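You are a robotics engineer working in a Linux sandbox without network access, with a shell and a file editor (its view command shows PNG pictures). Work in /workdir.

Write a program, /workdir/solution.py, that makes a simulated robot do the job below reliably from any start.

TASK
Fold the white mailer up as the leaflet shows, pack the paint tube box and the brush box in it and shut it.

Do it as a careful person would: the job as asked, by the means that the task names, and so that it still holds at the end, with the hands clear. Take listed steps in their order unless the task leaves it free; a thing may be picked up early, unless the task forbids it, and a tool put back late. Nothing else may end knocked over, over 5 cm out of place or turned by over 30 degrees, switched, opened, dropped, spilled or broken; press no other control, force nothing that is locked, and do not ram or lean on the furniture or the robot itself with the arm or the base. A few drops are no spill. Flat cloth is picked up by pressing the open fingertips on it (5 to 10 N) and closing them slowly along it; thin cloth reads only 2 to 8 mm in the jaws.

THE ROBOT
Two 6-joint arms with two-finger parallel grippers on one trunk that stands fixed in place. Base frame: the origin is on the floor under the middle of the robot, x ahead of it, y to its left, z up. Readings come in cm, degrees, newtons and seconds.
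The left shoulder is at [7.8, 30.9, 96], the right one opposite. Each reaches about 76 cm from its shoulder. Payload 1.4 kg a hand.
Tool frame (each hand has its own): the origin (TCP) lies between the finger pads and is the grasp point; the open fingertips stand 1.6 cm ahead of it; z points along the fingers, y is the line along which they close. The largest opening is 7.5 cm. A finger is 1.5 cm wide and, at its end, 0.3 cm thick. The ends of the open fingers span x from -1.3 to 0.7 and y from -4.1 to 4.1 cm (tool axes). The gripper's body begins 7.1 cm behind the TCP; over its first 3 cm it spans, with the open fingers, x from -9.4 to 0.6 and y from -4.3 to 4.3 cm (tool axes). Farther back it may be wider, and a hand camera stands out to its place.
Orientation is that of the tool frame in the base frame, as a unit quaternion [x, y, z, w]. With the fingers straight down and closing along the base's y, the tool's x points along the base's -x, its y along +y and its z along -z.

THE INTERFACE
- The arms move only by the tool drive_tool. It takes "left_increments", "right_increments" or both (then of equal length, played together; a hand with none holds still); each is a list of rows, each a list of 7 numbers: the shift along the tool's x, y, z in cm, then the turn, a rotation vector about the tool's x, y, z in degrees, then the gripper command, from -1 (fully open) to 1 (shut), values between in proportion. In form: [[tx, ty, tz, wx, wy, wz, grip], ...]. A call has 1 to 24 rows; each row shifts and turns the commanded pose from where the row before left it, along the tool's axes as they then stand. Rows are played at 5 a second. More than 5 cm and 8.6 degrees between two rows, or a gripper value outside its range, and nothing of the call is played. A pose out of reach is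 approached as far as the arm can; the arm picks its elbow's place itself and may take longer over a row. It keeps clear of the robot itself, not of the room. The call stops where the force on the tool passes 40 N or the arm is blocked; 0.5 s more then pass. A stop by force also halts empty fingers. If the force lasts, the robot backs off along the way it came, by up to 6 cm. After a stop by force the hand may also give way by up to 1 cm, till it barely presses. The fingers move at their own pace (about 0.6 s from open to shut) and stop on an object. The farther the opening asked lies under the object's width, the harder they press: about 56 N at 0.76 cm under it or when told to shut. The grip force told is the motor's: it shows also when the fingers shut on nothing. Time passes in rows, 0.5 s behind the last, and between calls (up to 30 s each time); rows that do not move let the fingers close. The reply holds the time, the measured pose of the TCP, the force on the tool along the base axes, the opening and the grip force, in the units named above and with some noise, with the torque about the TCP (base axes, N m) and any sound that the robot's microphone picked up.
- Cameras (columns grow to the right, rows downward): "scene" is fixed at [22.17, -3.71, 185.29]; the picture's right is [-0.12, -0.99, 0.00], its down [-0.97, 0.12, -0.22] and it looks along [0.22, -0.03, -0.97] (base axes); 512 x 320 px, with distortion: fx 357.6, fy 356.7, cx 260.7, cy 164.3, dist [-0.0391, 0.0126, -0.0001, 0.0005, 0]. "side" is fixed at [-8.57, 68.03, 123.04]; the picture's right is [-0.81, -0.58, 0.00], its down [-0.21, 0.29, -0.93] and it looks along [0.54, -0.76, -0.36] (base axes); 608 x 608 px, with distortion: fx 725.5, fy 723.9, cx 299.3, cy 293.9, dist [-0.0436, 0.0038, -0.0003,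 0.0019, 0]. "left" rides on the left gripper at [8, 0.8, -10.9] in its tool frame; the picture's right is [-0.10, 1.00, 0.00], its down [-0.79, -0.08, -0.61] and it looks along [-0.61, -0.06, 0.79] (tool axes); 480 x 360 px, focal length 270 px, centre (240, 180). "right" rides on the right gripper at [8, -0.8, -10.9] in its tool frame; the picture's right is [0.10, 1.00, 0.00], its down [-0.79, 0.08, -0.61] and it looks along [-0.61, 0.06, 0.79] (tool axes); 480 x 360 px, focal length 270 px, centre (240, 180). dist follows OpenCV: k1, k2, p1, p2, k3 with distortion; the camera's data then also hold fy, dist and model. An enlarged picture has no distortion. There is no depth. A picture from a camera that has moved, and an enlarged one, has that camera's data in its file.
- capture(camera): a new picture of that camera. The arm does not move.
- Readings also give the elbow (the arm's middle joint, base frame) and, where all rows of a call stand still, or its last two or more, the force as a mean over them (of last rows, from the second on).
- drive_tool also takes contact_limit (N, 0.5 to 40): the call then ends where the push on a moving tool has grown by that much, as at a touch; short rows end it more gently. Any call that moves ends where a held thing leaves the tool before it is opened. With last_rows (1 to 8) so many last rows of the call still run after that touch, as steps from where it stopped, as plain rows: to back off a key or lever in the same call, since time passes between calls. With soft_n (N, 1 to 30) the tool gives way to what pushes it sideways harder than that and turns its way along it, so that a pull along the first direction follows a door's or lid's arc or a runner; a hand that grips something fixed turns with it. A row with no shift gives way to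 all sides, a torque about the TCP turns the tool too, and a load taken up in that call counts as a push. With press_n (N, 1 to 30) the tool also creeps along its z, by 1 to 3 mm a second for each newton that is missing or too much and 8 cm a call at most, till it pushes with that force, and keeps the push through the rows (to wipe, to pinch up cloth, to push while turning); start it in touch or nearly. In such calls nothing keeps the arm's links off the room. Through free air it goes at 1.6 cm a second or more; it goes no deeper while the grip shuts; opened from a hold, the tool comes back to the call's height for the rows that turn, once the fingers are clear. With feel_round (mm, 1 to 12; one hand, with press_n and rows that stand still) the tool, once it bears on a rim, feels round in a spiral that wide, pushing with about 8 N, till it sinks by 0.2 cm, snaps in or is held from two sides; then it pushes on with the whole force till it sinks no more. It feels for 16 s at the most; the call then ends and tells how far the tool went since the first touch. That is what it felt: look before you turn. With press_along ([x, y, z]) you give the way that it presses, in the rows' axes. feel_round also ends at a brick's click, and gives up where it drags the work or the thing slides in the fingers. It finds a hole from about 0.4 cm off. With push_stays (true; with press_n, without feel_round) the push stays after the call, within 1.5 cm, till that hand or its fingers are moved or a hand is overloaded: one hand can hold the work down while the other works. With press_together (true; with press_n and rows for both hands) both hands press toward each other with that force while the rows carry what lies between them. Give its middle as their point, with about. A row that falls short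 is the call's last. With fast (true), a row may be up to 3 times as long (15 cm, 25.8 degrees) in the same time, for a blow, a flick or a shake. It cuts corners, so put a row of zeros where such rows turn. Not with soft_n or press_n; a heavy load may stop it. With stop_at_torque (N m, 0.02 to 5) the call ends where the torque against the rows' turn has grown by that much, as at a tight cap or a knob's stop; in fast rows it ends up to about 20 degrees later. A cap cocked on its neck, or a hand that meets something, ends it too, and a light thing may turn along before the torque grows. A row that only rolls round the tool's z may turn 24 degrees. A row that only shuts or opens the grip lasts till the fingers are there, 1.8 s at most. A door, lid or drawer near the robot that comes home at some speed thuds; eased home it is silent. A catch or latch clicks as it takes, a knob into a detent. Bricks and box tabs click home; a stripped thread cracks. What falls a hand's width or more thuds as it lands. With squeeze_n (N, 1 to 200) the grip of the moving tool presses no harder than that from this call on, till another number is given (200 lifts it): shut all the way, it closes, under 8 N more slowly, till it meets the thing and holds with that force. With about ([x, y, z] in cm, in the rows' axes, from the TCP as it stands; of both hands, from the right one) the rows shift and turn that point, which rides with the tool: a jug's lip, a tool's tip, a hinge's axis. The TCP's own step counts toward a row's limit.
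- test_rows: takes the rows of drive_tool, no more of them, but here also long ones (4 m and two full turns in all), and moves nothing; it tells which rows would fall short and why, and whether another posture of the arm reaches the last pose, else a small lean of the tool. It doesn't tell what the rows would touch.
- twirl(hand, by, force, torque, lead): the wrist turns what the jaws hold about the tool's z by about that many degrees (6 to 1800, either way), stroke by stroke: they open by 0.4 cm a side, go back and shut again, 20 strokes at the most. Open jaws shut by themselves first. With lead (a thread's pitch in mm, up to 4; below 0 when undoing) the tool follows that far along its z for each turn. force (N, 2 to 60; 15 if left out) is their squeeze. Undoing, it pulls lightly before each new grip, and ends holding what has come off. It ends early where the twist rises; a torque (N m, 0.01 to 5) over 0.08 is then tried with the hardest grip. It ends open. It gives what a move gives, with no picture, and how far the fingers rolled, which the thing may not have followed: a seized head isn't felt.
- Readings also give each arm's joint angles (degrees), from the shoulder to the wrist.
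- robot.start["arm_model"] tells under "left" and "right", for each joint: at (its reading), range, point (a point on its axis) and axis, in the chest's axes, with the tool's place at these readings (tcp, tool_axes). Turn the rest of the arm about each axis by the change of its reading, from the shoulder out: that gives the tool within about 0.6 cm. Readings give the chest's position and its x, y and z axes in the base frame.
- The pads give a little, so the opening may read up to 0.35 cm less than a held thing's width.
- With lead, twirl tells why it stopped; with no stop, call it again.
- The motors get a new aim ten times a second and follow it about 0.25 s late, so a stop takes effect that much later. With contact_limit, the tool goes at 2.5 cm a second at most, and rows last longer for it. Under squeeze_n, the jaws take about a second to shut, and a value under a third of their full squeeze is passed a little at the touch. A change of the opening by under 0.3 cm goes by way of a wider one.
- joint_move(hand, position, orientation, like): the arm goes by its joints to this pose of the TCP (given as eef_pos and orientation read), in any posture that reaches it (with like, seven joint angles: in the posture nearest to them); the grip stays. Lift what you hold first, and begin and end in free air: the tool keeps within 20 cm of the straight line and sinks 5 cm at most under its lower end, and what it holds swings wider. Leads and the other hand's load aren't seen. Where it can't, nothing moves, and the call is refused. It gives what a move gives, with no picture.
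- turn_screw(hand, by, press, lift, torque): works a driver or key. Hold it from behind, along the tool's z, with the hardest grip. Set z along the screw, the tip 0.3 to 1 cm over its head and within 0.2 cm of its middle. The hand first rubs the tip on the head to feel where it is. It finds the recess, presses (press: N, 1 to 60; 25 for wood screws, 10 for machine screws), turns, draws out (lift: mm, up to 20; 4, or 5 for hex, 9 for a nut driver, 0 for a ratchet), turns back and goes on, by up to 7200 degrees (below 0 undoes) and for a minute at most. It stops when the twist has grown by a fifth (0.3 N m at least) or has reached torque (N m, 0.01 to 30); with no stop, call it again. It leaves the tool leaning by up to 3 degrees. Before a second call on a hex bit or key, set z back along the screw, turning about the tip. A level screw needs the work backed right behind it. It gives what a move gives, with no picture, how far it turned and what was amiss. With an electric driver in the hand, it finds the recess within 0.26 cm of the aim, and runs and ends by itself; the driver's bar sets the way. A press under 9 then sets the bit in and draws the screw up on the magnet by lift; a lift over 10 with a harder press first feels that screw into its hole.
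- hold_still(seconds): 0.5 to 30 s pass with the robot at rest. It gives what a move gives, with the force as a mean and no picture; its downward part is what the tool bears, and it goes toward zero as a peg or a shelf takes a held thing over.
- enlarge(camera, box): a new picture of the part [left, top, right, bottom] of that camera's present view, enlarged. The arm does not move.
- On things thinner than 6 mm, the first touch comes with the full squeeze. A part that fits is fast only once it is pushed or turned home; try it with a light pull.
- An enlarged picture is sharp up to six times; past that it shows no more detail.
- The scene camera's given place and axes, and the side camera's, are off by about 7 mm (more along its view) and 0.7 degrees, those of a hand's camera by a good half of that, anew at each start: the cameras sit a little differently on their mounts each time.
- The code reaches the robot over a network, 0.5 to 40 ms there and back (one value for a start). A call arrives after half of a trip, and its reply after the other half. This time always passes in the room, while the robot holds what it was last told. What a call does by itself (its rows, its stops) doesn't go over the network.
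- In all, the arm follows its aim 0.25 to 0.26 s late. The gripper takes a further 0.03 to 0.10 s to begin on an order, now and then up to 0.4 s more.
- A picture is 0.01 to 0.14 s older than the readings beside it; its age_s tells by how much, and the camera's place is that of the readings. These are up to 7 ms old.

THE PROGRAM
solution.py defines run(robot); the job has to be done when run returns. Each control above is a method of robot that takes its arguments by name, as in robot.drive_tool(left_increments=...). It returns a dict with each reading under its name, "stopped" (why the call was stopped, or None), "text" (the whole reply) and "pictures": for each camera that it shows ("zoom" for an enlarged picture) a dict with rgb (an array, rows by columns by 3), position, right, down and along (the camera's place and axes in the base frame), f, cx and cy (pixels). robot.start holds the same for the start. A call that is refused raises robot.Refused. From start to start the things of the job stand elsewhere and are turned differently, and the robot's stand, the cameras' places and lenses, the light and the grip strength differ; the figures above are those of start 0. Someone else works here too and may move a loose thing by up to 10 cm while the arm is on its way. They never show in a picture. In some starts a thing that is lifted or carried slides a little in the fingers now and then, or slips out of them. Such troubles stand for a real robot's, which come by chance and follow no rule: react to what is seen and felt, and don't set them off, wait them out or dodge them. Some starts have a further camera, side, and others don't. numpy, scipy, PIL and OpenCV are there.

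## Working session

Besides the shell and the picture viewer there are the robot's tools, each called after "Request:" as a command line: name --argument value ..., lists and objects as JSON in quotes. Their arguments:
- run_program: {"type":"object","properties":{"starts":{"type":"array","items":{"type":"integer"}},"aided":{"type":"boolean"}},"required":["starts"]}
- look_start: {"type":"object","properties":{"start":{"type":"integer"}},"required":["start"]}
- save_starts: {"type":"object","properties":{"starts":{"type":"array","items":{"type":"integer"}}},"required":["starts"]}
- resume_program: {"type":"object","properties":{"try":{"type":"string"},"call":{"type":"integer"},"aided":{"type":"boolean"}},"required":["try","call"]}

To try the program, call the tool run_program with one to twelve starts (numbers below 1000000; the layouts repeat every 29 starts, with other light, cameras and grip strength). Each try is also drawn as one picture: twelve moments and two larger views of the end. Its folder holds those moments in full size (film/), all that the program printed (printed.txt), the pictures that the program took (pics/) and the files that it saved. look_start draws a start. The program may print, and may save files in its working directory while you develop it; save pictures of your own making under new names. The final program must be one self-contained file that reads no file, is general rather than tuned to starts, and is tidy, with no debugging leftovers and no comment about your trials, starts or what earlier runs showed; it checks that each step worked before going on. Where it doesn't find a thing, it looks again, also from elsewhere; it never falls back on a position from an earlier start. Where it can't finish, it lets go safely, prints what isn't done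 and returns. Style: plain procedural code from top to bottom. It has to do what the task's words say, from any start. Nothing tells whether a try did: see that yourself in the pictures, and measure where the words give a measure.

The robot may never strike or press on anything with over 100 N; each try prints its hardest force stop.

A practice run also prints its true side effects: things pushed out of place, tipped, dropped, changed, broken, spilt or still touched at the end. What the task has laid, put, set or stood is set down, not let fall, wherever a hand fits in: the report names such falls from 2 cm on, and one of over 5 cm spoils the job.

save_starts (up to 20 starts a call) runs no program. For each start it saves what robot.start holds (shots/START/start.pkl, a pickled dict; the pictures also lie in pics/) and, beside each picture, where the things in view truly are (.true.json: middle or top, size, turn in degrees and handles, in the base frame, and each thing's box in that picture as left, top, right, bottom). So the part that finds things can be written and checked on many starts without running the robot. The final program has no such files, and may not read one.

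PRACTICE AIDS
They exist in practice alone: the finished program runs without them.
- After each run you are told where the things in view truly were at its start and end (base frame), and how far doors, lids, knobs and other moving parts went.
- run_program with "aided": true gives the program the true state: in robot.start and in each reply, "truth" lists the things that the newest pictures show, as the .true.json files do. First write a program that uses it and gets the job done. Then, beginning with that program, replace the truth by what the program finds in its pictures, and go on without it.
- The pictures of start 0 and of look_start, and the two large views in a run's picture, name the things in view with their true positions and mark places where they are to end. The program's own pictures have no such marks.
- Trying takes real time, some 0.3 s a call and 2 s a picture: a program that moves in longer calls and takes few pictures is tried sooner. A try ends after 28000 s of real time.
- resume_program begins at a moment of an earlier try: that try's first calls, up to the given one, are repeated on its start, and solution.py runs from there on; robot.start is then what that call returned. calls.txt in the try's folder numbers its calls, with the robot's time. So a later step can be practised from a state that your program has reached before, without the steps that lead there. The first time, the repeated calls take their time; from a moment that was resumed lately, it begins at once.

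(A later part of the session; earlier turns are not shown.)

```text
truly, at the end (base frame, cm): white mailer middle [40.5, 6.2, 74.1], turned -93.0 degrees; paint tube box middle [39.2, 6.1, 76.3], turned -94.0 degrees; white mailer inside top [40.9, 6.1, 74.3], turned -93.0 degrees; brush box middle [42.3, 6.0, 75.8], turned -93.0 degrees; white mailer right wall top middle [40.1, -1.9, 79.1], turned to 79.2 degrees (shut 90.0, open 0.0); white mailer left wall top middle [40.9, 14.2, 79.1], turned to 84.2 degrees (shut 90.0, open 0.0); white mailer right outer wall middle [40.1, -2.2, 76.6], turned to 89.5 degrees (shut 90.0, open 0.0); white mailer right front ear middle [37.5, -1.7, 76.5], turned to 89.3 degrees (shut 90.0, open 0.0); white mailer right inner wall middle [40.1, -1.5, 76.8], turned to 99.8 degrees (shut 90.0, open 0.0); white mailer right lid wing middle [40.3, -0.7, 77.1], turned to 101.2 degrees (shut 90.0, open 0.0); white mailer left outer wall middle [41.0, 14.5, 76.6], turned to 89.4 degrees (shut 90.0, open 0.0); white mailer left lid wing middle [41.0, 13.3, 77.1], turned to 92.6 degrees (shut 90.0, open 0.0); white mailer left inner wall middle [40.9, 13.8, 76.7], turned to 95.0 degrees (shut 90.0, open 0.0); white mailer left back ear middle [43.4, 14.0, 76.4], turned to 89.3 degrees (shut 90.0, open 0.0); white mailer left front ear middle [38.4, 14.3, 76.5], turned to 89.4 degrees (shut 90.0, open 0.0); white mailer right back ear middle [42.6, -2.0, 76.4], turned to 89.3 degrees (shut 90.0, open 0.0)
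truly, parts that move: white mailer right front ear turns from 90 (shut) to 0 (open) degrees: -0 at the start, -0.9 to 172.1 on the way, 89.3 at the end; white mailer left inner wall turns from 90 (shut) to 0 (open) degrees: -0 at the start, -0 to 113.5 on the way, 95 at the end; white mailer right inner wall turns from 90 (shut) to 0 (open) degrees: 0 at the start, 0 to 112.3 on the way, 99.8 at the end; white mailer right wall top turns from 90 (shut) to 0 (open) degrees: -0 at the start, -0 to 92.2 on the way, 79.2 at the end; white mailer left wall top turns from 90 (shut) to 0 (open) degrees: -0 at the start, -0 to 93.8 on the way, 84.2 at the end; white mailer right outer wall turns from 90 (shut) to 0 (open) degrees: -0 at the start, -2.7 to 90.6 on the way, 89.5 at the end; white mailer left outer wall turns from 90 (shut) to 0 (open) degrees: -0 at the start, -0 to 90.6 on the way, 89.4 at the end; white mailer left front ear turns from 90 (shut) to 0 (open) degrees: -0 at the start, -12 to 172 on the way, 89.4 at the end
The mailer is folded, packed and shut.

start 87: the program ran to its end; ended at 435 s after 306 calls; force stops 0; side effects: none; picture: runs/072_start87/film.png
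truly, at the start (base frame, cm): white mailer middle [41.1, -4.9, 74.1], turned -91.0 degrees; paint tube box middle [55.9, -25.3, 76.0], turned -133.0 degrees; white mailer inside top [41.5, -4.9, 74.3], turned -91.0 degrees; brush box middle [56.6, 11.4, 75.5], turned -61.0 degrees; sponge middle [60.0, 76.0, 92.6]; measuring jug middle [72.0, 60.0, 98.2], turned 100.0 degrees; white mailer right inner wall middle [40.9, -21.2, 74.1], turned to 0.0 degrees (shut 90.0, open 0.0); top sink unit drawer middle [64.7, 73.1, 78.7], slid to 0.0 (shut 0.0, open 47.5); white mailer left inner wall middle [41.3, 11.4, 74.1], turned to -0.0 degrees (shut 90.0, open 0.0); white mailer right wall top middle [40.9, -18.5, 74.1], turned to -0.0 degrees (shut 90.0, open 0.0)
truly, at the end (base frame, cm): white mailer middle [41.3, 5.1, 74.1], turned -79.0 degrees; paint tube box middle [38.7, 7.8, 76.3], turned -80.0 degrees; white mailer inside top [41.6, 5.2, 74.3], turned -79.0 degrees; brush box middle [42.5, 6.8, 74.9], turned -80.0 degrees; white mailer left lid wing middle [45.3, 15.0, 83.2], turned to 1.2 degrees (shut 90.0, open 0.0); white mailer right lid wing middle [46.8, -1.0, 83.5], turned to 92.9 degrees (shut 90.0, open 0.0); white mailer tuck flap middle [48.0, 6.4, 89.4], turned to 1.3 degrees (shut 90.0, open 0.0); white mailer lid middle [47.1, 6.3, 83.2], turned to 0.7 degrees (shut 90.0, open 0.0); white mailer right wall top middle [42.8, -2.8, 79.1], turned to 80.5 degrees (shut 90.0, open 0.0); white mailer left wall top middle [39.7, 13.0, 79.1], turned to 83.6 degrees (shut 90.0, open 0.0); white mailer left back ear middle [42.6, 13.5, 76.7], turned to 89.3 degrees (shut 90.0, open 0.0); white mailer left outer wall middle [39.6, 13.3, 76.6], turned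 to 89.3 degrees (shut 90.0, open 0.0); white mailer right back ear middle [45.7, -2.2, 76.7], turned to 89.2 degrees (shut 90.0, open 0.0); white mailer left inner wall middle [39.8, 12.6, 76.8], turned to 95.5 degrees (shut 90.0, open 0.0); white mailer right inner wall middle [42.7, -2.4, 76.8], turned to 98.5 degrees (shut 90.0, open 0.0); white mailer right outer wall middle [42.9, -3.1, 76.6], turned to 89.4 degrees (shut 90.0, open 0.0)
truly, parts that move: white mailer right inner wall turns from 90 (shut) to 0 (open) degrees: 0 at the start, 0 to 110.5 on the way, 98.5 at the end; top sink unit drawer slides from 0 (shut) to 475 (open) mm: 0 at the start, 0 to 0 on the way, 0 at the end; white mailer left inner wall turns from 90 (shut) to 0 (open) degrees: -0 at the start, -0 to 113.3 on the way, 95.5 at the end; white mailer right wall top turns from 90 (shut) to 0 (open) degrees: -0 at the start, -0 to 97.2 on the way, 80.5 at the end; white mailer right front ear turns from 90 (shut) to 0 (open) degrees: -0 at the start, -1 to 172 on the way, 89.3 at the end; white mailer right outer wall turns from 90 (shut) to 0 (open) degrees: -0 at the start, -2 to 90.5 on the way, 89.4 at the end; white mailer left front ear turns from 90 (shut) to 0 (open) degrees: -0 at the start, -11.9 to 172 on the way, 89.2 at the end; white mailer front wall turns from 90 (shut) to 0 (open) degrees: 0 at the start, 0 to 142.2 on the way, 85.3 at the end
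290 fold_wings:31 TEXT ['left hand out of reach, approached as far as the arm can: row 7 (
Stopped: the mailer is not to be seen as it should be. Not done: fold the wings, fold the tuck flap, shut the lid

start 90: the program ran to its end; ended at 513 s after 324 calls; force stops 0; side effects: none; picture: runs/072_start90/film.png
truly, at the start (base frame, cm): white mailer middle [46.5, 9.5, 74.1], turned -102.0 degrees; paint tube box middle [61.1, -14.5, 76.0], turned -175.0 degrees; white mailer inside top [46.9, 9.4, 74.3], turned -102.0 degrees; brush box middle [62.3, 25.2, 75.5], turned -14.0 degrees; white mailer left front ear middle [42.0, 20.5, 74.1], turned to -0.0 degrees (shut 90.0, open 0.0); white mailer left inner wall middle [49.9, 25.4, 74.1], turned to -0.0 degrees (shut 90.0, open 0.0); white mailer left wall top middle [49.3, 22.8, 74.1], turned to -0.0 degrees (shut 90.0, open 0.0)
truly, at the end (base frame, cm): white mailer middle [39.1, 6.8, 74.1], turned -93.0 degrees; paint tube box middle [37.6, 6.6, 76.3], turned -93.0 degrees; white mailer inside top [39.5, 6.8, 74.3], turned -93.0 degrees; brush box middle [41.4, 6.6, 75.8], turned -95.0 degrees; white mailer left wall top middle [39.5, 14.8, 79.1], turned to 80.6 degrees (shut 90.0, open 0.0); white mailer right wall top middle [38.6, -1.2, 79.1], turned to 79.7 degrees (shut 90.0, open 0.0); white mailer left outer wall middle [39.6, 15.1, 76.6], turned to 89.5 degrees (shut 90.0, open 0.0); white mailer right outer wall middle [38.6, -1.5, 76.6], turned to 89.5 degrees (shut 90.0, open 0.0); white mailer left lid wing middle [39.6, 13.9, 77.1], turned to 92.4 degrees (shut 90.0, open 0.0); white mailer left inner wall middle [39.5, 14.4, 76.8], turned to 98.4 degrees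 (shut 90.0, open 0.0); white mailer right lid wing middle [38.8, -0.3, 77.1], turned to 93.5 degrees (shut 90.0, open 0.0); white mailer right inner wall middle [38.6, -0.8, 76.8], turned to 99.3 degrees (shut 90.0, open 0.0); white mailer right front ear middle [36.0, -1.1, 76.5], turned to 89.3 degrees (shut 90.0, open 0.0); white mailer left front ear middle [37.0, 14.9, 76.5], turned to 89.3 degrees (shut 90.0, open 0.0); white mailer left back ear middle [42.0, 14.6, 76.4], turned to 89.3 degrees (shut 90.0, open 0.0); white mailer right back ear middle [41.1, -1.4, 76.4], turned to 89.3 degrees (shut 90.0, open 0.0)
truly, parts that move: white mailer left front ear turns from 90 (shut) to 0 (open) degrees: -0 at the start, -23.3 to 172 on the way, 89.3 at the end; white mailer left inner wall turns from 90 (shut) to 0 (open) degrees: -0 at the start, -0 to 114.5 on the way, 98.4 at the end; white mailer left wall top turns from 90 (shut) to 0 (open) degrees: -0 at the start, -0 to 93.9 on the way, 80.6 at the end; white mailer front wall turns from 90 (shut) to 0 (open) degrees: 0 at the start, 0 to 146.6 on the way, 89.2 at the end; white mailer left outer wall turns from 90 (shut) to 0 (open) degrees: -0 at the start, -0 to 90.5 on the way, 89.5 at the end; white mailer right inner wall turns from 90 (shut) to 0 (open) degrees: 0 at the start, 0 to 111.2 on the way, 99.3 at the end; white mailer right front ear turns from 90 (shut) to 0 (open) degrees: -0 at the start, -9.5 to 172 on the way, 89.3 at the end; white mailer right wall top turns from 90 (shut) to 0 (open) degrees: -0 at the start, -0 to 87.6 on the way, 79.7 at the end
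The mailer is folded, packed and shut.
```

```bash
cd /workdir && cp -r fin bak/fin072 && cat tools/rs.py && cat fin/z_dev.py && for s in 60 76; do echo == $s; tail -42 runs/072_start$s/log.txt | cut -c1-260; done
```

```text
import sys,re
# roll_side: front/back angle, then top/inner after each pinch (p), push (d), release (o); * = click
for d in sys.argv[1:]:
    rows=[]; click=''
    for l in open(d+'/trace.txt'):
        if 'click' in l: click='*'
        if l.startswith('#') and 'fold_side:15' in l: rows.append([' '.join(re.findall(r'\((\S+)\)',l))])
        m=re.match(r'\d+ roll_side:(\d+) (.*)\|(.*)@(\S+) (\S+) y(\S+) t(\d+)',l)
        if m and int(m[1])>=8 and (m[1]!='21' or click):
            T=dict(x.split('=') for x in m[3].split()); w='L' if float(m[5])<0 else 'R'
            rows[-1].append({'8':'','10':'p','19':'d','21':'r','23':'o'}.get(m[1],m[1])+'%s/%s'%(T.get(w+'top'),T.get(w+'in'))+('t'+m[7] if m[1]=='8' else '')+click)
        if m: click=''
    print(d[5:].replace('_start',':'),' || '.join(' '.join(r[:12]) for r in rows))


# ================================================================ development logging (not part of the final program)
import builtins, pickle, sys, traceback, time
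np.set_printoptions(precision=1,suppress=True,linewidth=200)
DEV={'n':0,'truth':[],'said':0}
TN={'front wall':'front','back wall':'back','lid':'lid','tuck flap':'tuck'}
for _w in HANDS:
    for _a,_b in (('front ear',)*2,('back ear',)*2,('outer wall','outer'),('wall top','top'),('inner wall','inner'),('lid wing','wing')): TN[_w+' '+_a]=_w+' '+_b
def _short(k): return k.replace('left ','L').replace('right ','R').replace('front ear','fe').replace('back ear','be').replace('outer','out').replace('inner','in')
def log(*a): builtins.print(*a,file=open('log.txt','a')); trace('#',*a)
def trace(*a): builtins.print(*a,file=open('trace.txt','a'))
def say(*a):
    log(*a)
    if DEV['said']<8: DEV['said']+=1; builtins.print(' '.join(map(str,a))[:90])
def _where():
    f=sys._getframe(); out=[]
    while f:
        if f.f_code.co_filename==run.__code__.co_filename and f.f_code.co_firstlineno<_where.__code__.co_firstlineno-20 and f.f_code.co_name not in ('go','run','capture','close_up','measure','<genexpr>'): out.append('%s:%d'%(f.f_code.co_name,f.f_lineno-f.f_code.co_firstlineno))
        f=f.f_back
    return out[0] if out else '?'
def _tang(): return {TN[t['name'][13:]]:t['now'] for t in DEV['truth'] if t['name'][13:] in TN and 'now' in t}
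def _tbox():
    t=[t for t in DEV['truth'] if t['name']=='white mailer']
    return t[0] if t else None
def _tstr():
    t=_tbox(); return ' '.join('%s=%.0f'%(_short(k),v) for k,v in sorted(_tang().items()) if abs(v)>=(2.5 if 'grip' in S else .7))+(' @%s %s y%d t%d'%(*t['centre'][:2],t['yaw']+90,t['tilt']) if t else '')
class _Proxy:
    def __init__(s,robot): s.r=robot; s.start=robot.start; s.Refused=robot.Refused
    def __getattr__(s,name):
        def call(**kw):
            DEV['n']+=1; r=getattr(s.r,name)(**kw)
            if name in ('capture','enlarge'): DEV['truth']=list({t['name']:t for t in DEV['truth']+r.get('truth',[])}.values())
            else: DEV['truth']=r.get('truth',[])
            odd=[l for l in r['text'].split('\n') if not l.startswith(('clock','left_','right_','chest','truth','left joints allow','right joints allow','stops so far'))]
            if odd and name not in ('capture','enlarge'): (log if 'click' in odd[0] or 'held thing' in odd[0] else say)(DEV['n'],_where(),'TEXT',[o[:110] for o in odd])
            return r
        return call
_go,_measure,_run,_item_in,_learn_arms,_best_fit,_fold_flap,_in_tray,_offset,_forked=go,measure,run,item_in,learn_arms,best_fit,fold_flap,in_tray,offset_in_hand,forked
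def go(*a,**k):
    r=_go(*a,**k); L=S['last']
    if 'box' in S: trace(DEV['n'],_where(),*['%s %s e%s F%s g%.2f'%(h[0],tip_of(h),(now(h)[0]-S[h]['aim'][0])@S['box'][1],(L[h+'_wrist_force']@S['box'][1]).round().astype(int),jaws(h)) for h in HANDS],'|',_tstr())
    return r
def _pack(v): return {k:(cv2.imencode('.png',x)[1] if k=='rgb' else x) for k,x in v.items() if k not in ('index','red','blue','green','free')}
def _dump(tag,views,**k):
    pickle.dump(dict(k,tag=tag,views=[_pack(v) for v in views],truth=DEV['truth'],S={a:b for a,b in S.items() if a not in ('robot','overview','last')}),open('d%03d_%s.pkl'%(DEV['n'],tag.replace(':','')),'wb'))
def best_fit(views,poses,guesses,free):
    _dump(_where(),views,guesses=guesses,free=free); DEV['fit']=r=_best_fit(views,poses,guesses,free); return r
def measure(*free,**k):
    before=S['box']; r=_measure(*free,**k); o,R=S['box']; t=_tbox(); T=_tang()
    log(DEV['n'],_where(),'sc %.0f/%.0f'%(DEV['fit'][0],DEV['fit'][3]),'moved',(o-before[0])[:2],'e',(o-t['centre'])[:2] if t else o[:2],'%.1f'%(rvec(R)[2]-(t['yaw']+90 if t else 0)),*['%s %.0f(%s)'%(_short(f),S['angles'][f],'%.0f'%T[f] if f in T else '?') for f in free],'|',_tstr())
    return r
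def item_in(view,hand):
    r=_item_in(view,hand); t=[t for t in DEV['truth'] if t['name']==ITEMS[hand]['name']]; _dump('item',[view],hand=hand)
    log(DEV['n'],_where(),'item',hand[0],view['camera'],r and (r[0],round(r[1]),r[2]),t and (t[0]['centre'],t[0]['yaw'],t[0]['tilt'])); return r
def learn_arms(views,pose):
    _dump('calib',views); r=_learn_arms(views,pose); t=_tbox(); log('calib',r[1],r[0][0],'%.1f'%rvec(r[0][1])[2],_tstr(),*[S[h]['mount'] for h in HANDS],{k:round(float(v),3) for k,v in S['tints'].items()}); return r
def fold_flap(*a,**k):
    r=_fold_flap(*a,**k)
    if not r: say(DEV['n'],'FLAP MISSED',_where())
    return r
def in_tray(views,hand):
    r=_in_tray(views,hand); log('in tray',r,[(t['name'],to_box(np.array(t['centre'])),t.get('tilt')) for t in DEV['truth'] if t['name'].endswith('box')]); return r
def offset_in_hand(view,hand):
    r=_offset(view,hand); log('in hand',r,[(np.array(t['centre'])-now(hand)[0])@S['box'][1] for t in DEV['truth'] if t['name']==ITEMS[hand]['name']]); return r
_pit=place_in_tray
def place_in_tray(view,hand):
    r=_pit(view,hand); m=_tbox(); log('placed',hand[0],r,S['items'][hand][2],[(np.array(t['centre'])-m['centre'])@rot([0,0,m['yaw']+90]) for t in DEV['truth'] if m and t['name']==ITEMS[hand]['name']]); return r
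def forked():
    r=_forked(); trace('forked',np.array(r)); return r
def _staged(name,f):
    def g():
        if DEV.get('over'): return
        try: f()
        except Exception: log(traceback.format_exc()); raise
        log('== %s at call %d, t=%.0f'%(f.__name__,DEV['n'],S['last']['clock'])); DEV['over']=name==UNTIL
    return name,g
STEPS=[_staged(*s) for s in STEPS]
def run(robot):
    DEV['truth']=robot.start.get('truth',[]); _run(_Proxy(robot))
== 60
calib 3 [47.8  7.9 74. ] -21.5  @48.6 7.9 y-21 t0 [-0.7  0.  -0. ] [-0.  -0.2  0.4] {'scene': 0.048, 'left': 0.04, 'right': 0.035}
== calibrate at call 11, t=12
11 clear_table:5 item l scene (array([48.5, 35.4]), -43, True) ([48.8, 35.7, 75.5], -42.0, 90)
13 sight_item:9 item l left (array([46.7, 35.4]), -43, True) ([48.8, 35.7, 75.5], -42.0, 90)
22 sight_item:9 item l left (array([54.7, 41.4]), 0, True) ([55.9, 41.3, 75.5], 1.0, 90)
22 clear_table:5 item r scene (array([58.6, -8.9]), 18, True) ([59.6, -8.8, 76.0], -159.0, 90)
24 sight_item:9 item r right (array([58.8, -8.4]), 20, True) ([59.6, -8.8, 76.0], -159.0, 90)
33 sight_item:9 item r right (array([ 54.1, -36.1]), 0, True) ([55.0, -35.7, 76.0], -179.0, 90)
== clear_table at call 33, t=42
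37 scoop:13 sc 167/0 moved [-0.  0.] e [-0.8  0. ] -0.6 |  @48.6 7.9 y-21 t0
48 scoop:33 sc 87/11 moved [-0.3  0.3] e [-0.8 -0. ] -1.0 | Rin=23 Rout=2 Rtop=14 @48.3 8.3 y-21 t0
55 raise_back_off_table:13 sc 49/10 moved [-0.6  0.7] e [-0.8  0.1] -1.3 back 13(?) | Rin=20 Rout=6 Rtop=12 @38.2 -1.4 y2 t0
== raise_back_off_table at call 59, t=84
63 take_lid:10 sc 82/1 moved [-0.1  0. ] e [-0.9  0.2] -1.0 back 11(11) | back=11 @38.2 -1.5 y2 t0
70 take_lid:28 sc 68/1 moved [-0.2 -0.1] e [-0.9  0.1] 0.3 | back=87 lid=4 @38.0 -1.5 y1 t1
== take_lid at call 70, t=98
86 retake_lid:11 sc 164/3 moved [-0.1  0.5] e [-0.9  0.1] -1.2 back 84(84) lid 0(1) | back=84 @41.8 -8.6 y-9 t0
== crease_back at call 88, t=150
96 take_front:16 sc 132/0 moved [-0.4 -0.2] e [-0.8  0.1] -1.7 front 43(43) back 87(86) | back=86 front=43 lid=3 @41.4 -8.8 y-9 t0
== take_front at call 96, t=166
108 crease_front:19 sc 94/9 moved [ 0.  -0.1] e [-0.9  0.1] -1.4 front 87(83) back 91(90) | back=90 front=83 @41.5 -8.9 y-9 t0
== crease_front at call 108, t=188
122 fold_ear:11 sc 119/8 moved [ 0.  -0.2] e [-0.9  0.2] -1.1 Lfe 92(93) front 86(83) back 90(91) | back=91 front=83 Lfe=93 @41.5 -9.1 y-9 t0
134 fold_ear:11 sc 136/6 moved [-0.3 -0.2] e [-0.9  0.1] -0.8 Lbe 92(93) front 83(83) back 88(88) | back=88 front=83 Lbe=93 Lfe=93 @41.2 -9.3 y-8 t0
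== fold_ears at call 134, t=229
141 fold_side:15 sc 126/5 moved [-0.8 -1. ] e [-1.   0.2] -0.4 front 84(83) back 87(85) | back=85 front=83 Lbe=93 Lfe=93 Lin=3 Lout=6 Ltop=4 lid=3 @40.5 -10.4 y-10 t0
164 press_rim:4 TEXT ['stopped in row 18 (left hand): the held thing left the tool; the commanded pose is now the measured one']
Traceback (most recent call last):
  File "solution.py", line 1934, in g
    try: f()
         ~^^
  File "solution.py", line 1478, in fold_side
    if roll_side(worker):
       ~~~~~~~~~^^^^^^^^
  File "solution.py", line 1458, in roll_side
    raise RuntimeError(f'the {hand} side wall does not click home')
RuntimeError: the left side wall does not click home

== 76
calib 3 [33.2 13.9 74. ] -27.1  @33.4 14.0 y-27 t0 [-0.3  0.2  0.5] [ 0.1  0.1 -0.4] {'scene': 0.052, 'left': 0.051, 'right': 0.038}
== calibrate at call 11, t=11
11 clear_table:5 item l scene (array([53.4, 27.9]), -34, True) ([54.0, 27.9, 75.5], -34.0, 90)
13 sight_item:9 item l left (array([53.9, 27.5]), -34, True) ([54.0, 27.9, 75.5], -34.0, 90)
22 sight_item:9 item l left (array([49.9, 46.9]), 0, True) ([49.9, 46.7, 75.5], 0.0, 90)
22 clear_table:5 item r scene (array([56.4, -4.7]), 39, True) ([56.4, -4.9, 76.0], -140.0, 90)
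24 sight_item:9 item r right (array([56.5, -5.2]), 40, True) ([56.4, -4.9, 76.0], -140.0, 90)
33 sight_item:9 item r right (array([ 49.6, -36.1]), 1, True) ([50.3, -35.5, 76.0], -180.0, 90)
== clear_table at call 33, t=42
37 scoop:13 sc 172/0 moved [0. 0.] e [-0.2 -0.1] -0.1 |  @33.4 14.0 y-27 t0
48 scoop:33 sc 133/9 moved [0. 0.] e [-0.2 -0.1] 0.3 | Lin=33 Ltop=7 @33.5 14.0 y-28 t0
55 raise_back_off_table:13 sc 93/1 moved [-0.3 -0.1] e [-0.2 -0. ] -0.0 back 12(?) | Lin=29 Ltop=9 @30.3 1.9 y-8 t0
== raise_back_off_table at call 59, t=79
63 take_lid:10 sc 124/0 moved [-0.  0.] e [-0.2  0. ] -0.4 back 14(13) | back=13 @30.3 1.9 y-8 t0
75 take_lid:28 sc 133/0 moved [-0.4 -0.2] e [-0.2 -0.1] -0.5 | back=85 lid=4 @36.3 1.9 y1 t0
== take_lid at call 75, t=100
91 retake_lid:11 sc 204/0 moved [-0.  -0.3] e [-0.3 -0.1] -0.3 back 83(84) lid 2(1) | back=84 @40.6 8.8 y10 t0
== crease_back at call 93, t=152
101 take_front:16 sc 168/0 moved [-0.4  0.2] e [-0.2 -0.1] -0.1 front 42(42) back 85(84) | back=84 front=42 lid=3 @40.1 9.0 y10 t0
== take_front at call 101, t=167
114 crease_front:19 sc 133/2 moved [0.1 0.1] e [-0.2 -0.1] 0.3 front 87(85) back 88(88) | back=88 front=85 @40.2 9.1 y10 t0
== crease_front at call 114, t=190
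129 fold_ear:11 sc 176/1 moved [0.  0.3] e [-0.3 -0. ] 0.1 Rfe 95(92) front 84(84) back 88(88) | back=88 front=84 Rfe=92 @40.3 9.3 y10 t0
141 fold_ear:11 sc 184/1 moved [-0.2  0.1] e [-0.2 -0.1] 0.4 Rbe 92(93) front 85(84) back 85(87) | back=87 front=84 lid=-3 Rbe=93 Rfe=92 @40.0 9.5 y9 t0
== fold_ears at call 141, t=231
148 fold_side:15 sc 180/1 moved [-0.5  0.7] e [-0.2 -0. ] -0.3 front 85(84) back 85(86) | back=86 front=84 Rbe=93 Rfe=92 Rin=5 Rout=9 Rtop=6 @39.5 10.1 y11 t0
Traceback (most recent call last):
  File "solution.py", line 1934, in g
    try: f()
         ~^^
  File "solution.py", line 1478, in fold_side
    if roll_side(worker):
       ~~~~~~~~~^^^^^^^^
  File "solution.py", line 1458, in roll_side
    raise RuntimeError(f'the {hand} side wall does not click home')
RuntimeError: the right side wall does not click home
```

```bash
cd /workdir && for s in 60 76; do echo == $s; grep -E "roll_side|press_rim|fold_side" runs/072_start$s/trace.txt | head -32 | cut -c1-230; done
```

```text
== 60
135 fold_side:8 l [ 0.2 20.6  0.8] e[0.  0.1 0.1] F[-2  0  1] g0.00 r [ 6.7 -2.9 13.3] e[-0.  -0.3 -0.2] F[-2  0  0] g0.21 | back=77 front=83 Lbe=93 Lfe=93 @41.0 -9.8 y-9 t3
136 fold_side:9 l [-0.  16.7  0.5] e[-0.2  0.1 -0.2] F[-1  1 -1] g0.00 r [ 6.7 -2.9 13.3] e[-0.  -0.3 -0.2] F[-1  0  0] g0.21 | back=77 front=83 Lbe=93 Lfe=93 @41.0 -9.8 y-9 t3
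137 fold_side:10 l [-0.  16.7  0.4] e[-0.2  0.1 -0.3] F[-1  1  0] g0.00 r [ 4.5 -2.6 11.2] e[-0.3 -0.7  0. ] F[ 0 -3  5] g0.21 | back=85 front=83 Lbe=93 Lfe=93 Lin=3 Lout=7 Ltop=4 lid=2 @40.5 -10.4 y-10 t1
138 fold_side:13 l [ 0.  16.8  0.4] e[-0.2  0.2 -0.3] F[2 1 0] g0.00 r [ 4.3 -2.8 10.6] e[-0.4 -1.  -0.6] F[ 1 -3 18] g0.21 | back=85 front=83 Lbe=93 Lfe=93 Lin=3 Lout=6 Ltop=4 lid=3 @40.5 -10.4 y-10 t0
# 141 fold_side:15 sc 126/5 moved [-0.8 -1. ] e [-1.   0.2] -0.4 front 84(83) back 87(85) | back=85 front=83 Lbe=93 Lfe=93 Lin=3 Lout=6 Ltop=4 lid=3 @40.5 -10.4 y-10 t0
142 fold_side:16 l [ 0.1 17.9  0.4] e[-0.2  0.2 -0.3] F[ 0  1 -1] g0.00 r [ 4.6 -1.9 10.7] e[-0.1 -0.4 -0.5] F[ 1  3 14] g0.21 | back=89 front=83 Lbe=93 Lfe=93 Lin=3 Lout=5 Ltop=4 @40.5 -10.4 y-10 t0
143 roll_side:3 l [0.4 9.4 8.5] e[0.2 0.6 0. ] F[-2  2  1] g0.00 r [ 4.6 -2.  10.7] e[-0.1 -0.4 -0.5] F[ 1  1 13] g0.21 | back=89 front=83 Lbe=93 Lfe=93 Lin=6 Lout=74 Ltop=7 @40.5 -10.5 y-10 t0
144 roll_side:6 l [0.3 7.3 5.1] e[0.1 0.1 0.3] F[-2  2  3] g5.11 r [ 4.6 -2.  10.7] e[-0.1 -0.4 -0.5] F[ 2  1 13] g0.21 | back=89 front=83 Lbe=93 Lfe=93 Lin=12 Lout=91 Ltop=61 @40.5 -10.5 y-10 t0
145 roll_side:8 l [1.  6.2 3.4] e[ 0.8 -1.   1.1] F[-1  0  2] g4.11 r [ 4.6 -2.  10.7] e[-0.1 -0.4 -0.5] F[ 2  1 14] g0.21 | back=89 front=83 Lbe=93 Lfe=92 Lin=26 Lout=90 Ltop=93 @40.5 -10.5 y-10 t0
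146 roll_side:10 l [1.1 7.2 3.5] e[ 0.9 -0.8  1. ] F[ 0 -1  0] g1.10 r [ 4.5 -2.  10.7] e[-0.2 -0.4 -0.5] F[ 0  2 13] g0.21 | back=89 front=83 Lbe=89 Lfe=89 Lin=93 Lout=89 Ltop=77 @40.5 -10.5 y-10 t0
147 roll_side:19 l [0.6 7.4 3. ] e[ 0.4 -0.5  1.5] F[-4  2 15] g1.15 r [ 4.5 -1.2 10.6] e[-0.2 -0.4 -0.6] F[ 2  1 13] g0.21 | back=90 front=83 Lbe=90 Lfe=90 Lin=96 Lout=90 Ltop=74 @40.5 -10.5 y-10 t0
148 roll_side:21 l [1.1 7.7 3.5] e[ 0.9 -0.2  1. ] F[ 0  0 -1] g1.15 r [ 4.5 -1.2 10.7] e[-0.2 -0.4 -0.5] F[ 1  1 14] g0.21 | back=90 front=83 Lbe=90 Lfe=90 Lin=96 Lout=90 Ltop=74 @40.5 -10.5 y-10 t0
149 roll_side:23 l [0.7 7.1 3.3] e[ 0.5 -0.7  0.9] F[-1  1  2] g3.01 r [ 4.5 -1.2 10.7] e[-0.2 -0.4 -0.5] F[ 1  1 12] g0.21 | back=90 front=83 Lbe=89 Lfe=88 Lin=73 Lout=85 Ltop=66 @40.5 -10.5 y-10 t0
150 press_rim:4 l [-0.8  8.1  4.6] e[-1.   0.2 -1.1] F[ 0 -1 16] g0.41 r [ 4.5 -1.2 10.6] e[-0.2 -0.4 -0.6] F[ 2  0 13] g0.21 | back=90 front=83 Lbe=89 Lfe=87 Lin=63 Lout=48 Ltop=59 @40.5 -10.5 y-10 t0
151 press_rim:5 l [0.1 7.8 6.7] e[-0.1  0.  -0.1] F[-2  1  0] g3.05 r [ 4.5 -1.2 10.7] e[-0.2 -0.4 -0.5] F[ 1  2 13] g0.21 | back=90 front=83 Lbe=89 Lfe=82 Lin=53 Lout=50 Ltop=49 @40.5 -10.5 y-10 t0
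152 roll_side:26 l [1.2 7.7 4.7] e[ 1.  -0.1  2.3] F[-1  2  5] g3.07 r [ 4.5 -1.2 10.7] e[-0.2 -0.4 -0.5] F[ 0  2 15] g0.21 | back=90 front=83 Lbe=89 Lfe=78 Lin=55 Lout=46 Ltop=65 @40.5 -10.5 y-10 t0
153 roll_side:10 l [2.1 7.2 4.5] e[ 1.9 -0.8  2.1] F[ 2 -1  2] g0.00 r [ 4.4 -1.2 10.7] e[-0.3 -0.4 -0.5] F[ 1  1 13] g0.21 | back=90 front=83 Lbe=89 Lfe=80 Lin=65 Lout=36 Ltop=60 @40.4 -10.5 y-9 t0
154 roll_side:19 l [1.7 6.7 3.5] e[ 1.5 -1.2  2. ] F[ 0 -1 19] g0.00 r [ 4.4 -0.5 10.7] e[-0.3 -0.4 -0.5] F[ 1  1 13] g0.21 | back=90 front=83 Lbe=92 Lfe=106 Lin=71 Lout=45 Ltop=54 @40.4 -10.5 y-9 t0
155 roll_side:21 l [2.2 7.  4.2] e[ 2.  -1.   1.7] F[2 1 0] g0.00 r [ 4.4 -0.5 10.7] e[-0.3 -0.4 -0.5] F[ 1  1 12] g0.21 | back=90 front=83 Lbe=92 Lfe=100 Lin=70 Lout=45 Ltop=54 @40.4 -10.5 y-9 t0
156 roll_side:23 l [2.1 7.  4. ] e[ 1.9 -0.8  1.6] F[3 1 1] g2.95 r [ 4.4 -0.5 10.7] e[-0.3 -0.4 -0.5] F[ 0  0 14] g0.21 | back=90 front=83 Lbe=92 Lfe=93 Lin=68 Lout=24 Ltop=61 @40.3 -10.5 y-9 t0
157 press_rim:4 l [-4.9 11.3  0. ] e[-5.1  3.3 -5.7] F[ 1 -1  7] g0.50 r [ 4.3 -0.5 10.7] e[-0.4 -0.4 -0.5] F[ 1  1 14] g0.25 | back=90 front=83 Lbe=92 Lfe=83 Lin=46 Ltop=39 @40.2 -10.5 y-9 t0
158 press_rim:5 l [-0.   7.9  6.9] e[-0.2  0.1  0.1] F[0 1 0] g3.01 r [ 4.3 -0.5 10.7] e[-0.4 -0.4 -0.5] F[ 1  0 13] g0.22 | back=90 front=83 Lbe=92 Lfe=83 Lin=46 Lout=15 Ltop=40 @40.2 -10.5 y-9 t0
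159 roll_side:26 l [0.3 7.7 2.7] e[ 0.1 -0.1  0.3] F[0 0 0] g3.01 r [ 4.3 -0.5 10.7] e[-0.4 -0.4 -0.5] F[ 1  1 12] g0.22 | back=90 front=83 Lbe=92 Lfe=83 Lin=46 Lout=15 Ltop=40 @40.2 -10.5 y-9 t0
160 roll_side:10 l [0.2 8.5 2.5] e[0.  0.5 0. ] F[0 0 0] g0.20 r [ 4.3 -0.5 10.7] e[-0.4 -0.4 -0.5] F[ 1  0 13] g0.22 | back=90 front=82 Lbe=91 Lfe=78 Lin=46 Lout=15 Ltop=40 @40.2 -10.5 y-9 t0
161 roll_side:19 l [-0.4  7.9  1.2] e[-0.6 -0.1 -0.3] F[ 0 -1  9] g0.28 r [ 4.1 -1.  10.7] e[-0.6 -0.4 -0.5] F[ 1  1 14] g0.22 | back=93 front=83 Lbe=90 Lfe=58 Lin=46 Lout=15 Ltop=40 lid=-5 @40.2 -10.5 y-9 t0
162 roll_side:21 l [-0.   8.1  1.5] e[-0.2  0.2  0.3] F[-2  0  4] g0.28 r [ 4.1 -1.  10.7] e[-0.6 -0.4 -0.5] F[ 2 -1 12] g0.22 | back=93 front=83 Lbe=90 Lfe=58 Lin=46 Lout=15 Ltop=40 lid=-5 @40.2 -10.5 y-9 t0
163 roll_side:23 l [0.1 7.8 2.4] e[-0.1 -0.   0.1] F[0 0 0] g2.97 r [ 4.1 -1.  10.7] e[-0.6 -0.4 -0.5] F[ 1  0 13] g0.22 | back=93 front=79 Lbe=90 Lfe=74 Lin=46 Lout=15 Ltop=40 lid=-4 @40.2 -10.5 y-9 t0
# 164 press_rim:4 TEXT ['stopped in row 18 (left hand): the held thing left the tool; the commanded pose is now the measured one']
165 press_rim:4 l [-5.2  8.4  0.3] e[-5.4  0.4 -5.4] F[ 2 -7  7] g0.49 r [ 4.  -0.9 10.6] e[-0.7 -0.3 -0.6] F[ 1  1 12] g0.22 | back=89 front=52 Lbe=90 Lfe=86 Lin=46 Lout=16 Ltop=40 @39.8 -10.3 y-10 t0
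166 press_rim:5 l [-0.4  8.1  6.2] e[-0.6  0.3 -0.6] F[0 1 0] g3.03 r [ 4.3 -0.9 10.6] e[-0.4 -0.3 -0.6] F[ 0  1 15] g0.22 | back=84 front=67 Lbe=90 Lfe=89 Lin=46 Lout=16 Ltop=40 lid=6 @39.7 -10.1 y-11 t1
167 roll_side:26 l [-0.   8.   2.4] e[-0.2  0.2 -0. ] F[-2  2  0] g3.03 r [ 4.3 -0.9 10.6] e[-0.4 -0.3 -0.6] F[ 1  1 15] g0.22 | back=84 front=67 Lbe=90 Lfe=89 Lin=46 Lout=16 Ltop=40 lid=6 @39.7 -10.2 y-11 t1
168 roll_side:10 l [-0.2  8.2  2.2] e[-0.4  0.2 -0.3] F[ 2 -2 -1] g0.15 r [ 4.3 -0.9 10.6] e[-0.4 -0.3 -0.6] F[ 0  2 13] g0.22 | back=84 front=67 Lbe=92 Lfe=91 Lin=46 Lout=16 Ltop=40 lid=5 @39.7 -10.2 y-11 t0
== 76
142 fold_side:8 l [ 6.8  2.6 13.6] e[0.1 0.1 0.1] F[-3 -1  1] g0.18 r [  0.1 -20.6   0.6] e[-0.1 -0.1 -0.1] F[0 0 0] g0.00 | back=77 front=84 Rbe=93 Rfe=92 @39.8 9.7 y10 t3
143 fold_side:9 l [ 6.9  2.6 13.6] e[0.1 0.1 0.1] F[-2 -1  0] g0.18 r [  0.2 -16.7   0.8] e[ 0.  -0.1  0.1] F[ 1 -1  0] g0.00 | back=77 front=84 Rbe=93 Rfe=92 @39.8 9.7 y10 t3
144 fold_side:10 l [ 4.6  2.1 11.2] e[-0.2  0.4  0. ] F[2 2 4] g0.18 r [  0.2 -16.7   0.7] e[-0.  -0.1  0. ] F[ 1 -1 -1] g0.00 | back=85 front=84 Rbe=93 Rfe=92 Rin=5 Rout=9 Rtop=6 @39.5 10.2 y11 t0
145 fold_side:13 l [ 4.3  2.4 10.7] e[-0.4  0.6 -0.4] F[ 1  3 14] g0.18 r [  0.2 -16.8   0.7] e[ 0.  -0.2 -0. ] F[ 1 -2 -1] g0.00 | back=86 front=84 Rbe=93 Rfe=92 Rin=5 Rout=9 Rtop=6 @39.5 10.1 y11 t0
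# 148 fold_side:15 sc 180/1 moved [-0.5  0.7] e [-0.2 -0. ] -0.3 front 85(84) back 85(86) | back=86 front=84 Rbe=93 Rfe=92 Rin=5 Rout=9 Rtop=6 @39.5 10.1 y11 t0
149 fold_side:16 l [ 4.7  1.7 10.8] e[-0.   0.2 -0.4] F[ 2 -3 14] g0.18 r [  0.2 -17.6   0.7] e[ 0.  -0.2 -0. ] F[ 1 -2 -1] g0.00 | back=87 front=84 Rbe=93 Rfe=92 Rin=5 Rout=8 Rtop=6 @39.5 10.1 y11 t0
150 roll_side:3 l [ 4.6  1.7 10.8] e[-0.1  0.2 -0.4] F[ 1 -2 14] g0.18 r [ 0.3 -9.3  8.3] e[ 0.1 -0.5 -0.1] F[ 0 -1  0] g0.00 | back=87 front=84 Rbe=93 Rfe=92 Rin=6 Rout=83 Rtop=6 @39.5 10.2 y11 t0
151 roll_side:6 l [ 4.6  1.7 10.8] e[-0.1  0.2 -0.4] F[ 2  0 13] g0.18 r [ 0.3 -6.9  5. ] e[0.1 0.2 0.2] F[ 0 -1  2] g5.11 | back=87 front=84 Rbe=93 Rfe=92 Rin=12 Rout=87 Rtop=76 @39.5 10.2 y11 t0
152 roll_side:8 l [ 4.6  1.7 10.8] e[-0.1  0.2 -0.4] F[ 2 -2 13] g0.18 r [ 0.7 -6.8  2.8] e[0.5 0.3 0.5] F[0 0 1] g4.10 | back=87 front=85 Rbe=89 Rfe=89 Rin=37 Rout=88 Rtop=94 @39.5 10.2 y11 t0
153 roll_side:10 l [ 4.6  1.7 10.8] e[-0.1  0.2 -0.4] F[ 0 -1 14] g0.18 r [ 0.7 -8.2  2.8] e[ 0.5 -0.2  0.3] F[3 3 0] g0.88 | back=87 front=85 Rbe=89 Rfe=90 Rin=113 Rout=90 Rtop=67 @39.4 10.2 y11 t0
154 roll_side:19 l [ 4.6  2.  10.8] e[-0.1  0.2 -0.4] F[ 2  0 14] g0.18 r [ 0.4 -7.8  2.6] e[0.2 0.2 1.1] F[-2  0 15] g0.85 | back=87 front=85 Rbe=89 Rfe=89 Rin=112 Rout=90 Rtop=68 @39.4 10.2 y11 t0
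155 roll_side:21 l [ 4.6  2.  10.8] e[-0.1  0.2 -0.4] F[-1  1 14] g0.18 r [ 0.6 -7.8  2.8] e[0.4 0.2 0.3] F[ 0  0 -2] g0.85 | back=87 front=85 Rbe=89 Rfe=89 Rin=112 Rout=90 Rtop=68 @39.4 10.2 y11 t0
156 roll_side:23 l [ 4.6  2.  10.8] e[-0.1  0.2 -0.4] F[ 1  0 14] g0.18 r [ 0.6 -7.2  2.8] e[0.4 0.6 0.4] F[-1 -1  0] g3.06 | back=87 front=85 Rbe=89 Rfe=89 Rin=85 Rout=86 Rtop=64 @39.4 10.2 y11 t0
157 press_rim:4 l [ 4.6  2.  10.8] e[-0.1  0.2 -0.4] F[ 1 -1 13] g0.18 r [-0.4 -8.   5.1] e[-0.6 -0.1 -0.6] F[-2  1 16] g0.48 | back=87 front=85 Rbe=89 Rfe=92 Rin=73 Rout=51 Rtop=49 @39.4 10.2 y11 t0
158 press_rim:5 l [ 4.6  2.  10.8] e[-0.1  0.2 -0.4] F[ 1  0 13] g0.18 r [ 0.2 -7.8  6.5] e[-0.   0.  -0.3] F[-1 -1  0] g2.96 | back=87 front=85 Rbe=89 Rfe=90 Rin=64 Rout=50 Rtop=48 @39.4 10.2 y11 t0
159 roll_side:26 l [ 4.6  2.  10.7] e[-0.1  0.3 -0.4] F[ 1  0 12] g0.18 r [ 0.3 -8.1  4.8] e[ 0.1 -0.3  2.4] F[-8 -4 14] g3.02 | back=88 front=86 Rbe=89 Rfe=80 Rin=57 Rout=42 Rtop=66 @39.4 10.2 y11 t0
160 roll_side:10 l [ 4.5  2.  10.8] e[-0.2  0.3 -0.4] F[ 1  0 14] g0.18 r [ 2.1 -7.2  4.5] e[1.9 0.8 2. ] F[ 2 -1  3] g0.03 | back=86 front=85 Rbe=89 Rfe=85 Rin=73 Rout=34 Rtop=53 @39.3 10.2 y11 t0
161 roll_side:19 l [ 4.5  1.3 10.8] e[-0.2  0.3 -0.4] F[ 1  0 12] g0.18 r [ 0.3 -8.1  1. ] e[ 0.1 -0.1 -0.5] F[ 3 -1 12] g0.03 | back=86 front=90 Rbe=84 Rfe=70 Rin=64 Rout=10 Rtop=48 @39.2 10.2 y11 t0
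162 roll_side:21 l [ 4.5  1.3 10.8] e[-0.2  0.3 -0.4] F[ 0 -1 12] g0.18 r [ 0.6 -7.7  1.2] e[0.4 0.3 0.3] F[0 1 2] g0.03 | back=86 front=85 Rbe=84 Rfe=72 Rin=64 Rout=24 Rtop=48 @39.2 10.2 y11 t0
163 roll_side:23 l [ 4.5  1.2 10.8] e[-0.3  0.2 -0.4] F[ 0 -1 12] g0.18 r [ 0.3 -7.6  2.4] e[0.1 0.2 0. ] F[ 0 -1 -1] g3.01 | back=86 front=82 Rbe=73 Rfe=70 Rin=58 Rout=24 Rtop=42 @39.2 10.2 y11 t0
164 press_rim:4 l [ 4.4  1.2 10.8] e[-0.3  0.2 -0.4] F[ 0 -1 13] g0.18 r [ -4.1 -10.3   0.4] e[-4.3 -2.4 -5.3] F[2 1 9] g0.60 | back=86 front=60 Rbe=74 Rfe=6 Rin=58 Rtop=42 @39.1 10.2 y11 t0
165 press_rim:5 l [ 4.4  1.2 10.8] e[-0.3  0.2 -0.4] F[ 1  0 14] g0.18 r [-0.1 -7.9  6.5] e[-0.3 -0.1 -0.3] F[0 0 0] g2.98 | back=86 front=68 Rbe=74 Rfe=37 Rin=58 Rout=15 Rtop=42 @39.1 10.1 y11 t0
166 roll_side:26 l [ 4.4  1.3 10.8] e[-0.3  0.3 -0.4] F[ 1 -1 15] g0.18 r [ 0.3 -7.9  3.2] e[ 0.1 -0.1  0.8] F[-4 -1  4] g2.97 | back=87 front=68 Rbe=73 Rfe=37 Rin=58 Rout=15 Rtop=42 @39.1 10.1 y11 t0
167 roll_side:10 l [ 4.3  1.3 10.8] e[-0.4  0.3 -0.4] F[ 1  0 14] g0.18 r [ 0.1 -7.9  2.3] e[-0.1  0.1 -0.2] F[ 1  1 -1] g0.00 | back=90 front=68 Rbe=93 Rfe=37 Rin=58 Rout=15 Rtop=42 @39.2 10.1 y11 t0
168 roll_side:19 l [ 4.3  1.2 10.7] e[-0.4  0.3 -0.5] F[ 1 -1 11] g0.18 r [-1.3 -8.6  0.4] e[-1.5 -0.6 -1.1] F[-4 -2 12] g0.00 | back=90 front=68 Rbe=91 Rfe=37 Rin=58 Rout=15 Rtop=42 @39.2 10.1 y11 t0
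169 roll_side:21 l [ 4.3  1.2 10.7] e[-0.4  0.3 -0.5] F[ 1  0 14] g0.18 r [-1.  -8.8  0.6] e[-1.2 -0.8  0.1] F[-6 -1  9] g0.00 | back=90 front=68 Rbe=91 Rfe=37 Rin=58 Rout=15 Rtop=42 @39.2 10.1 y11 t0
170 roll_side:23 l [ 4.3  1.2 10.8] e[-0.4  0.3 -0.4] F[ 1 -1 14] g0.18 r [ 0.1 -7.7  2.3] e[-0.1  0.1 -0.1] F[-1  0 -1] g3.00 | back=89 front=68 Rbe=91 Rfe=37 Rin=58 Rout=15 Rtop=42 @39.2 10.1 y11 t0
171 press_rim:4 l [ 4.3  1.2 10.8] e[-0.4  0.3 -0.4] F[ 1 -1 12] g0.18 r [ -4.5 -10.3   0.4] e[-4.7 -2.4 -5.3] F[2 2 8] g0.61 | back=89 front=57 Rbe=91 Rfe=-11 Rin=58 Rtop=42 @39.2 10.1 y11 t0
172 press_rim:5 l [ 4.3  1.2 10.8] e[-0.4  0.3 -0.4] F[ 1  0 13] g0.18 r [-0.  -8.   6.5] e[-0.2 -0.2 -0.3] F[-1  0 -1] g3.00 | back=89 front=66 Rbe=91 Rfe=-6 Rin=58 Rout=9 Rtop=42 @39.2 10.1 y11 t0
173 roll_side:26 l [ 4.3  1.2 10.8] e[-0.4  0.3 -0.4] F[ 1 -1 14] g0.18 r [ 0.2 -7.7  2.3] e[ 0.   0.1 -0.1] F[-1 -1  0] g3.00 | back=89 front=66 Rbe=91 Rfe=-6 Rin=58 Rout=9 Rtop=42 @39.2 10.1 y11 t0
174 roll_side:10 l [ 4.3  1.2 10.8] e[-0.4  0.3 -0.4] F[ 1  0 12] g0.18 r [-0.  -8.4  2.1] e[-0.2 -0.4 -0.4] F[1 1 0] g0.16 | back=89 front=66 Rbe=96 Rfe=-6 Rin=58 Rout=10 Rtop=42 @39.2 10.1 y11 t0
175 roll_side:19 l [ 4.   1.7 10.7] e[-0.7  0.3 -0.5] F[ 0 -1 14] g0.18 r [-0.7 -8.1  1.1] e[-0.9 -0.1 -0.4] F[-5  0 21] g0.21 | back=94 front=66 lid=-7 Rbe=96 Rfe=-6 Rin=58 Rout=10 Rtop=42 @39.2 10.1 y11 t0
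```

```bash
cd /workdir && python3 tools/rs.py runs/069* runs/070* runs/071* runs/072* 2>&1 | cut -c1-260
```

```text
069:30 85 84 96/35t0 p66/114 d68/112 o64/86 p65/115 d85/96* || 85 84 95/48t2 p70/110 d81/99*
069:32 85 83 93/42t0 p66/114 d67/113 o65/88 p66/114 d86/95* || 84 84 92/41t0 p65/115 d84/97*
069:33 85 82 94/48t0 p65/114 d67/113 o64/90 p66/114 d85/96* || 86 85 88/45t0 p69/111 d82/99*
069:35 85 84 96/38t0 p67/113 d81/99* || 86 85 91/47t0 p69/111 d81/99*
069:37 87 83 98/39t0 p67/113 d80/100* || 88 86 98/40t1 p69/111 d80/100*
069:38 84 83 95/37t0 p68/112 d81/100* || 86 85 97/47t2 p69/111 d76/104 o76/103 p77/104 d81/99*
069:39 84 84 95/37t0 p66/114 d82/99* || 87 87 98/47t3 p68/112 d77/103 o78/101 p78/102 d80/101*
069:40 84 84 94/38t0 p66/114 d81/99* || 86 85 97/48t3 p71/109 d80/101*
069:43 83 83 91/40t0 p64/115 d66/114 o64/90 p66/114 d68/112 o64/89 p66/114 d68/112 o64/89 p65/115 || 83 83 92/51t2 p71/109 d81/100*
069:44 82 84 93/42t0 p66/114 d81/99* || 84 84 95/41t2 p70/110 d80/100*
069:47 82 84 92/39t0 p67/113 d81/100* || 84 91 91/46t6 p78/92 o81/76 p69/112 d80/100*
069:60 
070:58 82 83 93/41t0 p67/113 d80/100* || 82 85 91/50t1 p68/112 d81/100*
070:59 85 85 95/38t0 p67/113 d81/100* || 86 85 96/47t2 p70/110 d80/101*
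070:60 80 85 84/31t0 p75/95 d74/97 o61/77 p64/115 d84/97*
070:61 86 81 93/46t0 p65/115 d67/113 o64/88 p65/115 d86/95* || 86 84 88/47t1 p71/109 d81/99*
070:62 83 84 93/43t0 p66/114 d80/100* || 85 85 95/44t2 p69/111 d80/100*
070:63 81 82 90/41t0 p66/114 d83/98* || 82 84 91/52t2 p69/111 d80/100*
070:64 87 84 94/43t0 p66/114 d80/101* || 92 83 82/50t0 p69/111 d83/98*
070:65 84 84 95/41t0 p66/114 d81/100* || 85 85 95/46t2 p69/111 d80/100*
070:70 83 84 95/37t0 p67/113 d82/99* || 85 84 95/49t2 p70/110 d80/100*
070:74 
070:75 85 84 96/39t0 p66/113 d81/99* || 87 84 96/46t1 p70/110 d80/100*
070:89 84 84 96/34t0 p68/112 d80/100* || 88 83 94/51t2 p69/111 d74/107 o67/98 p68/112 d75/106 o78/101 p78/102 d79/102 o78/101 p78/102
071:59 81 84 90/44t0 p67/113 d81/99* || 81 86 90/53t2 p69/111 d76/104 o77/102 p77/104 d81/100*
071:60 81 85 91/38t0 p66/114 d82/99* || 80 87 87/59t2 p68/112 d70/110 o67/91 p69/111 d79/102 o78/101 p78/103 d78/102 o77/102 p77/103
071:62 83 84 92/46t0 p65/115 d81/100* || 84 84 94/44t1 p69/111 d70/110 o68/88 p67/113 d81/100*
071:66 82 84 91/45t0 p67/113 d80/100* || 83 87 92/44t1 p68/112 d80/100*
071:67 79 83 87/45t0 p66/114 d76/104 o76/103 p73/108 d82/99* || 79 87 85/59t2 p68/112 d72/109 o67/92 p66/114 d67/113 o64/95 p69/111 d73/107 o73/106 p73/107
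071:68 81 84 90/42t0 p66/114 d81/99* || 83 87 94/51t3 p69/111 d77/104 o77/102 p78/103 d80/100*
071:69 80 83 89/41t0 p64/116 d65/115 o62/90 p66/114 d82/98* || 81 84 89/56t2 p68/112 d69/111 o67/93 p68/112 d78/103 o77/102 p78/103 d78/102 o78/101 p78/103
071:70 82 84 92/40t0 p65/114 d83/98* || 83 85 94/47t2 p70/110 d81/99*
071:71 82 83 92/41t0 p66/114 d80/100* || 84 86 95/46t2 p70/110 d81/100*
071:73 81 84 90/42t0 p67/113 d81/99* || 82 83 92/47t1 p69/111 d80/100*
071:74 77 85 82/53t0 p65/115 d68/112 o61/89 p67/113 d80/100* || 78 86 82/58t3 p68/112 d70/110 o65/91 p70/110 d74/106 o74/105 p74/106 d75/105 o74/105 p74/106
071:75 81 84 91/45t0 p67/113 d80/100* || 83 84 93/47t1 p69/111 d81/100*
072:59 83 85 92/40t0 p66/114 d86/94* || 84 86 96/47t2 p71/109 d80/101*
072:60 83 85 93/26t0 p77/93 d74/96 o66/73 2665/55 p60/65 d54/71 o61/68 2640/46 p40/46 d40/46
072:67 84 84 94/35t0 p67/113 d82/98* || 85 85 97/45t2 p69/111 d80/100*
072:69 83 83 92/37t0 p66/114 d80/100* || 83 85 93/50t3 p68/112 d80/101*
072:72 81 83 90/42t0 p67/113 d81/99* || 82 83 90/54t3 p68/112 d80/100*
072:74 84 84 84/46t0 p70/110 d82/99* || 81 85 88/50t2 p70/110 d74/106 o76/103 2681/98*
072:75 84 85 95/37t0 p67/113 d81/99* || 86 87 98/43t1 p71/109 d81/99*
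072:76 84 86 94/37t0 p67/113 d68/112 o64/85 2666/57 p53/73 d48/64 o42/58 2642/58 p42/58 d42/58
072:77 83 85 94/42t0 p66/114 d84/96* || 82 87 92/48t2 p68/112 d80/100*
072:87 84 84 95/37t0 p67/113 d82/98* || 85 86 97/40t2 p70/110 d81/99*
072:89 85 83 97/35t0 p69/111 d81/100* || 86 85 97/47t2 p68/112 d73/107 o75/104 2675/104 p76/105 d77/103 o79/100 2678/102*
072:90 86 82 94/43t0 p65/114 d80/101* || 85 83 88/43t1 p69/111 d80/100*
```

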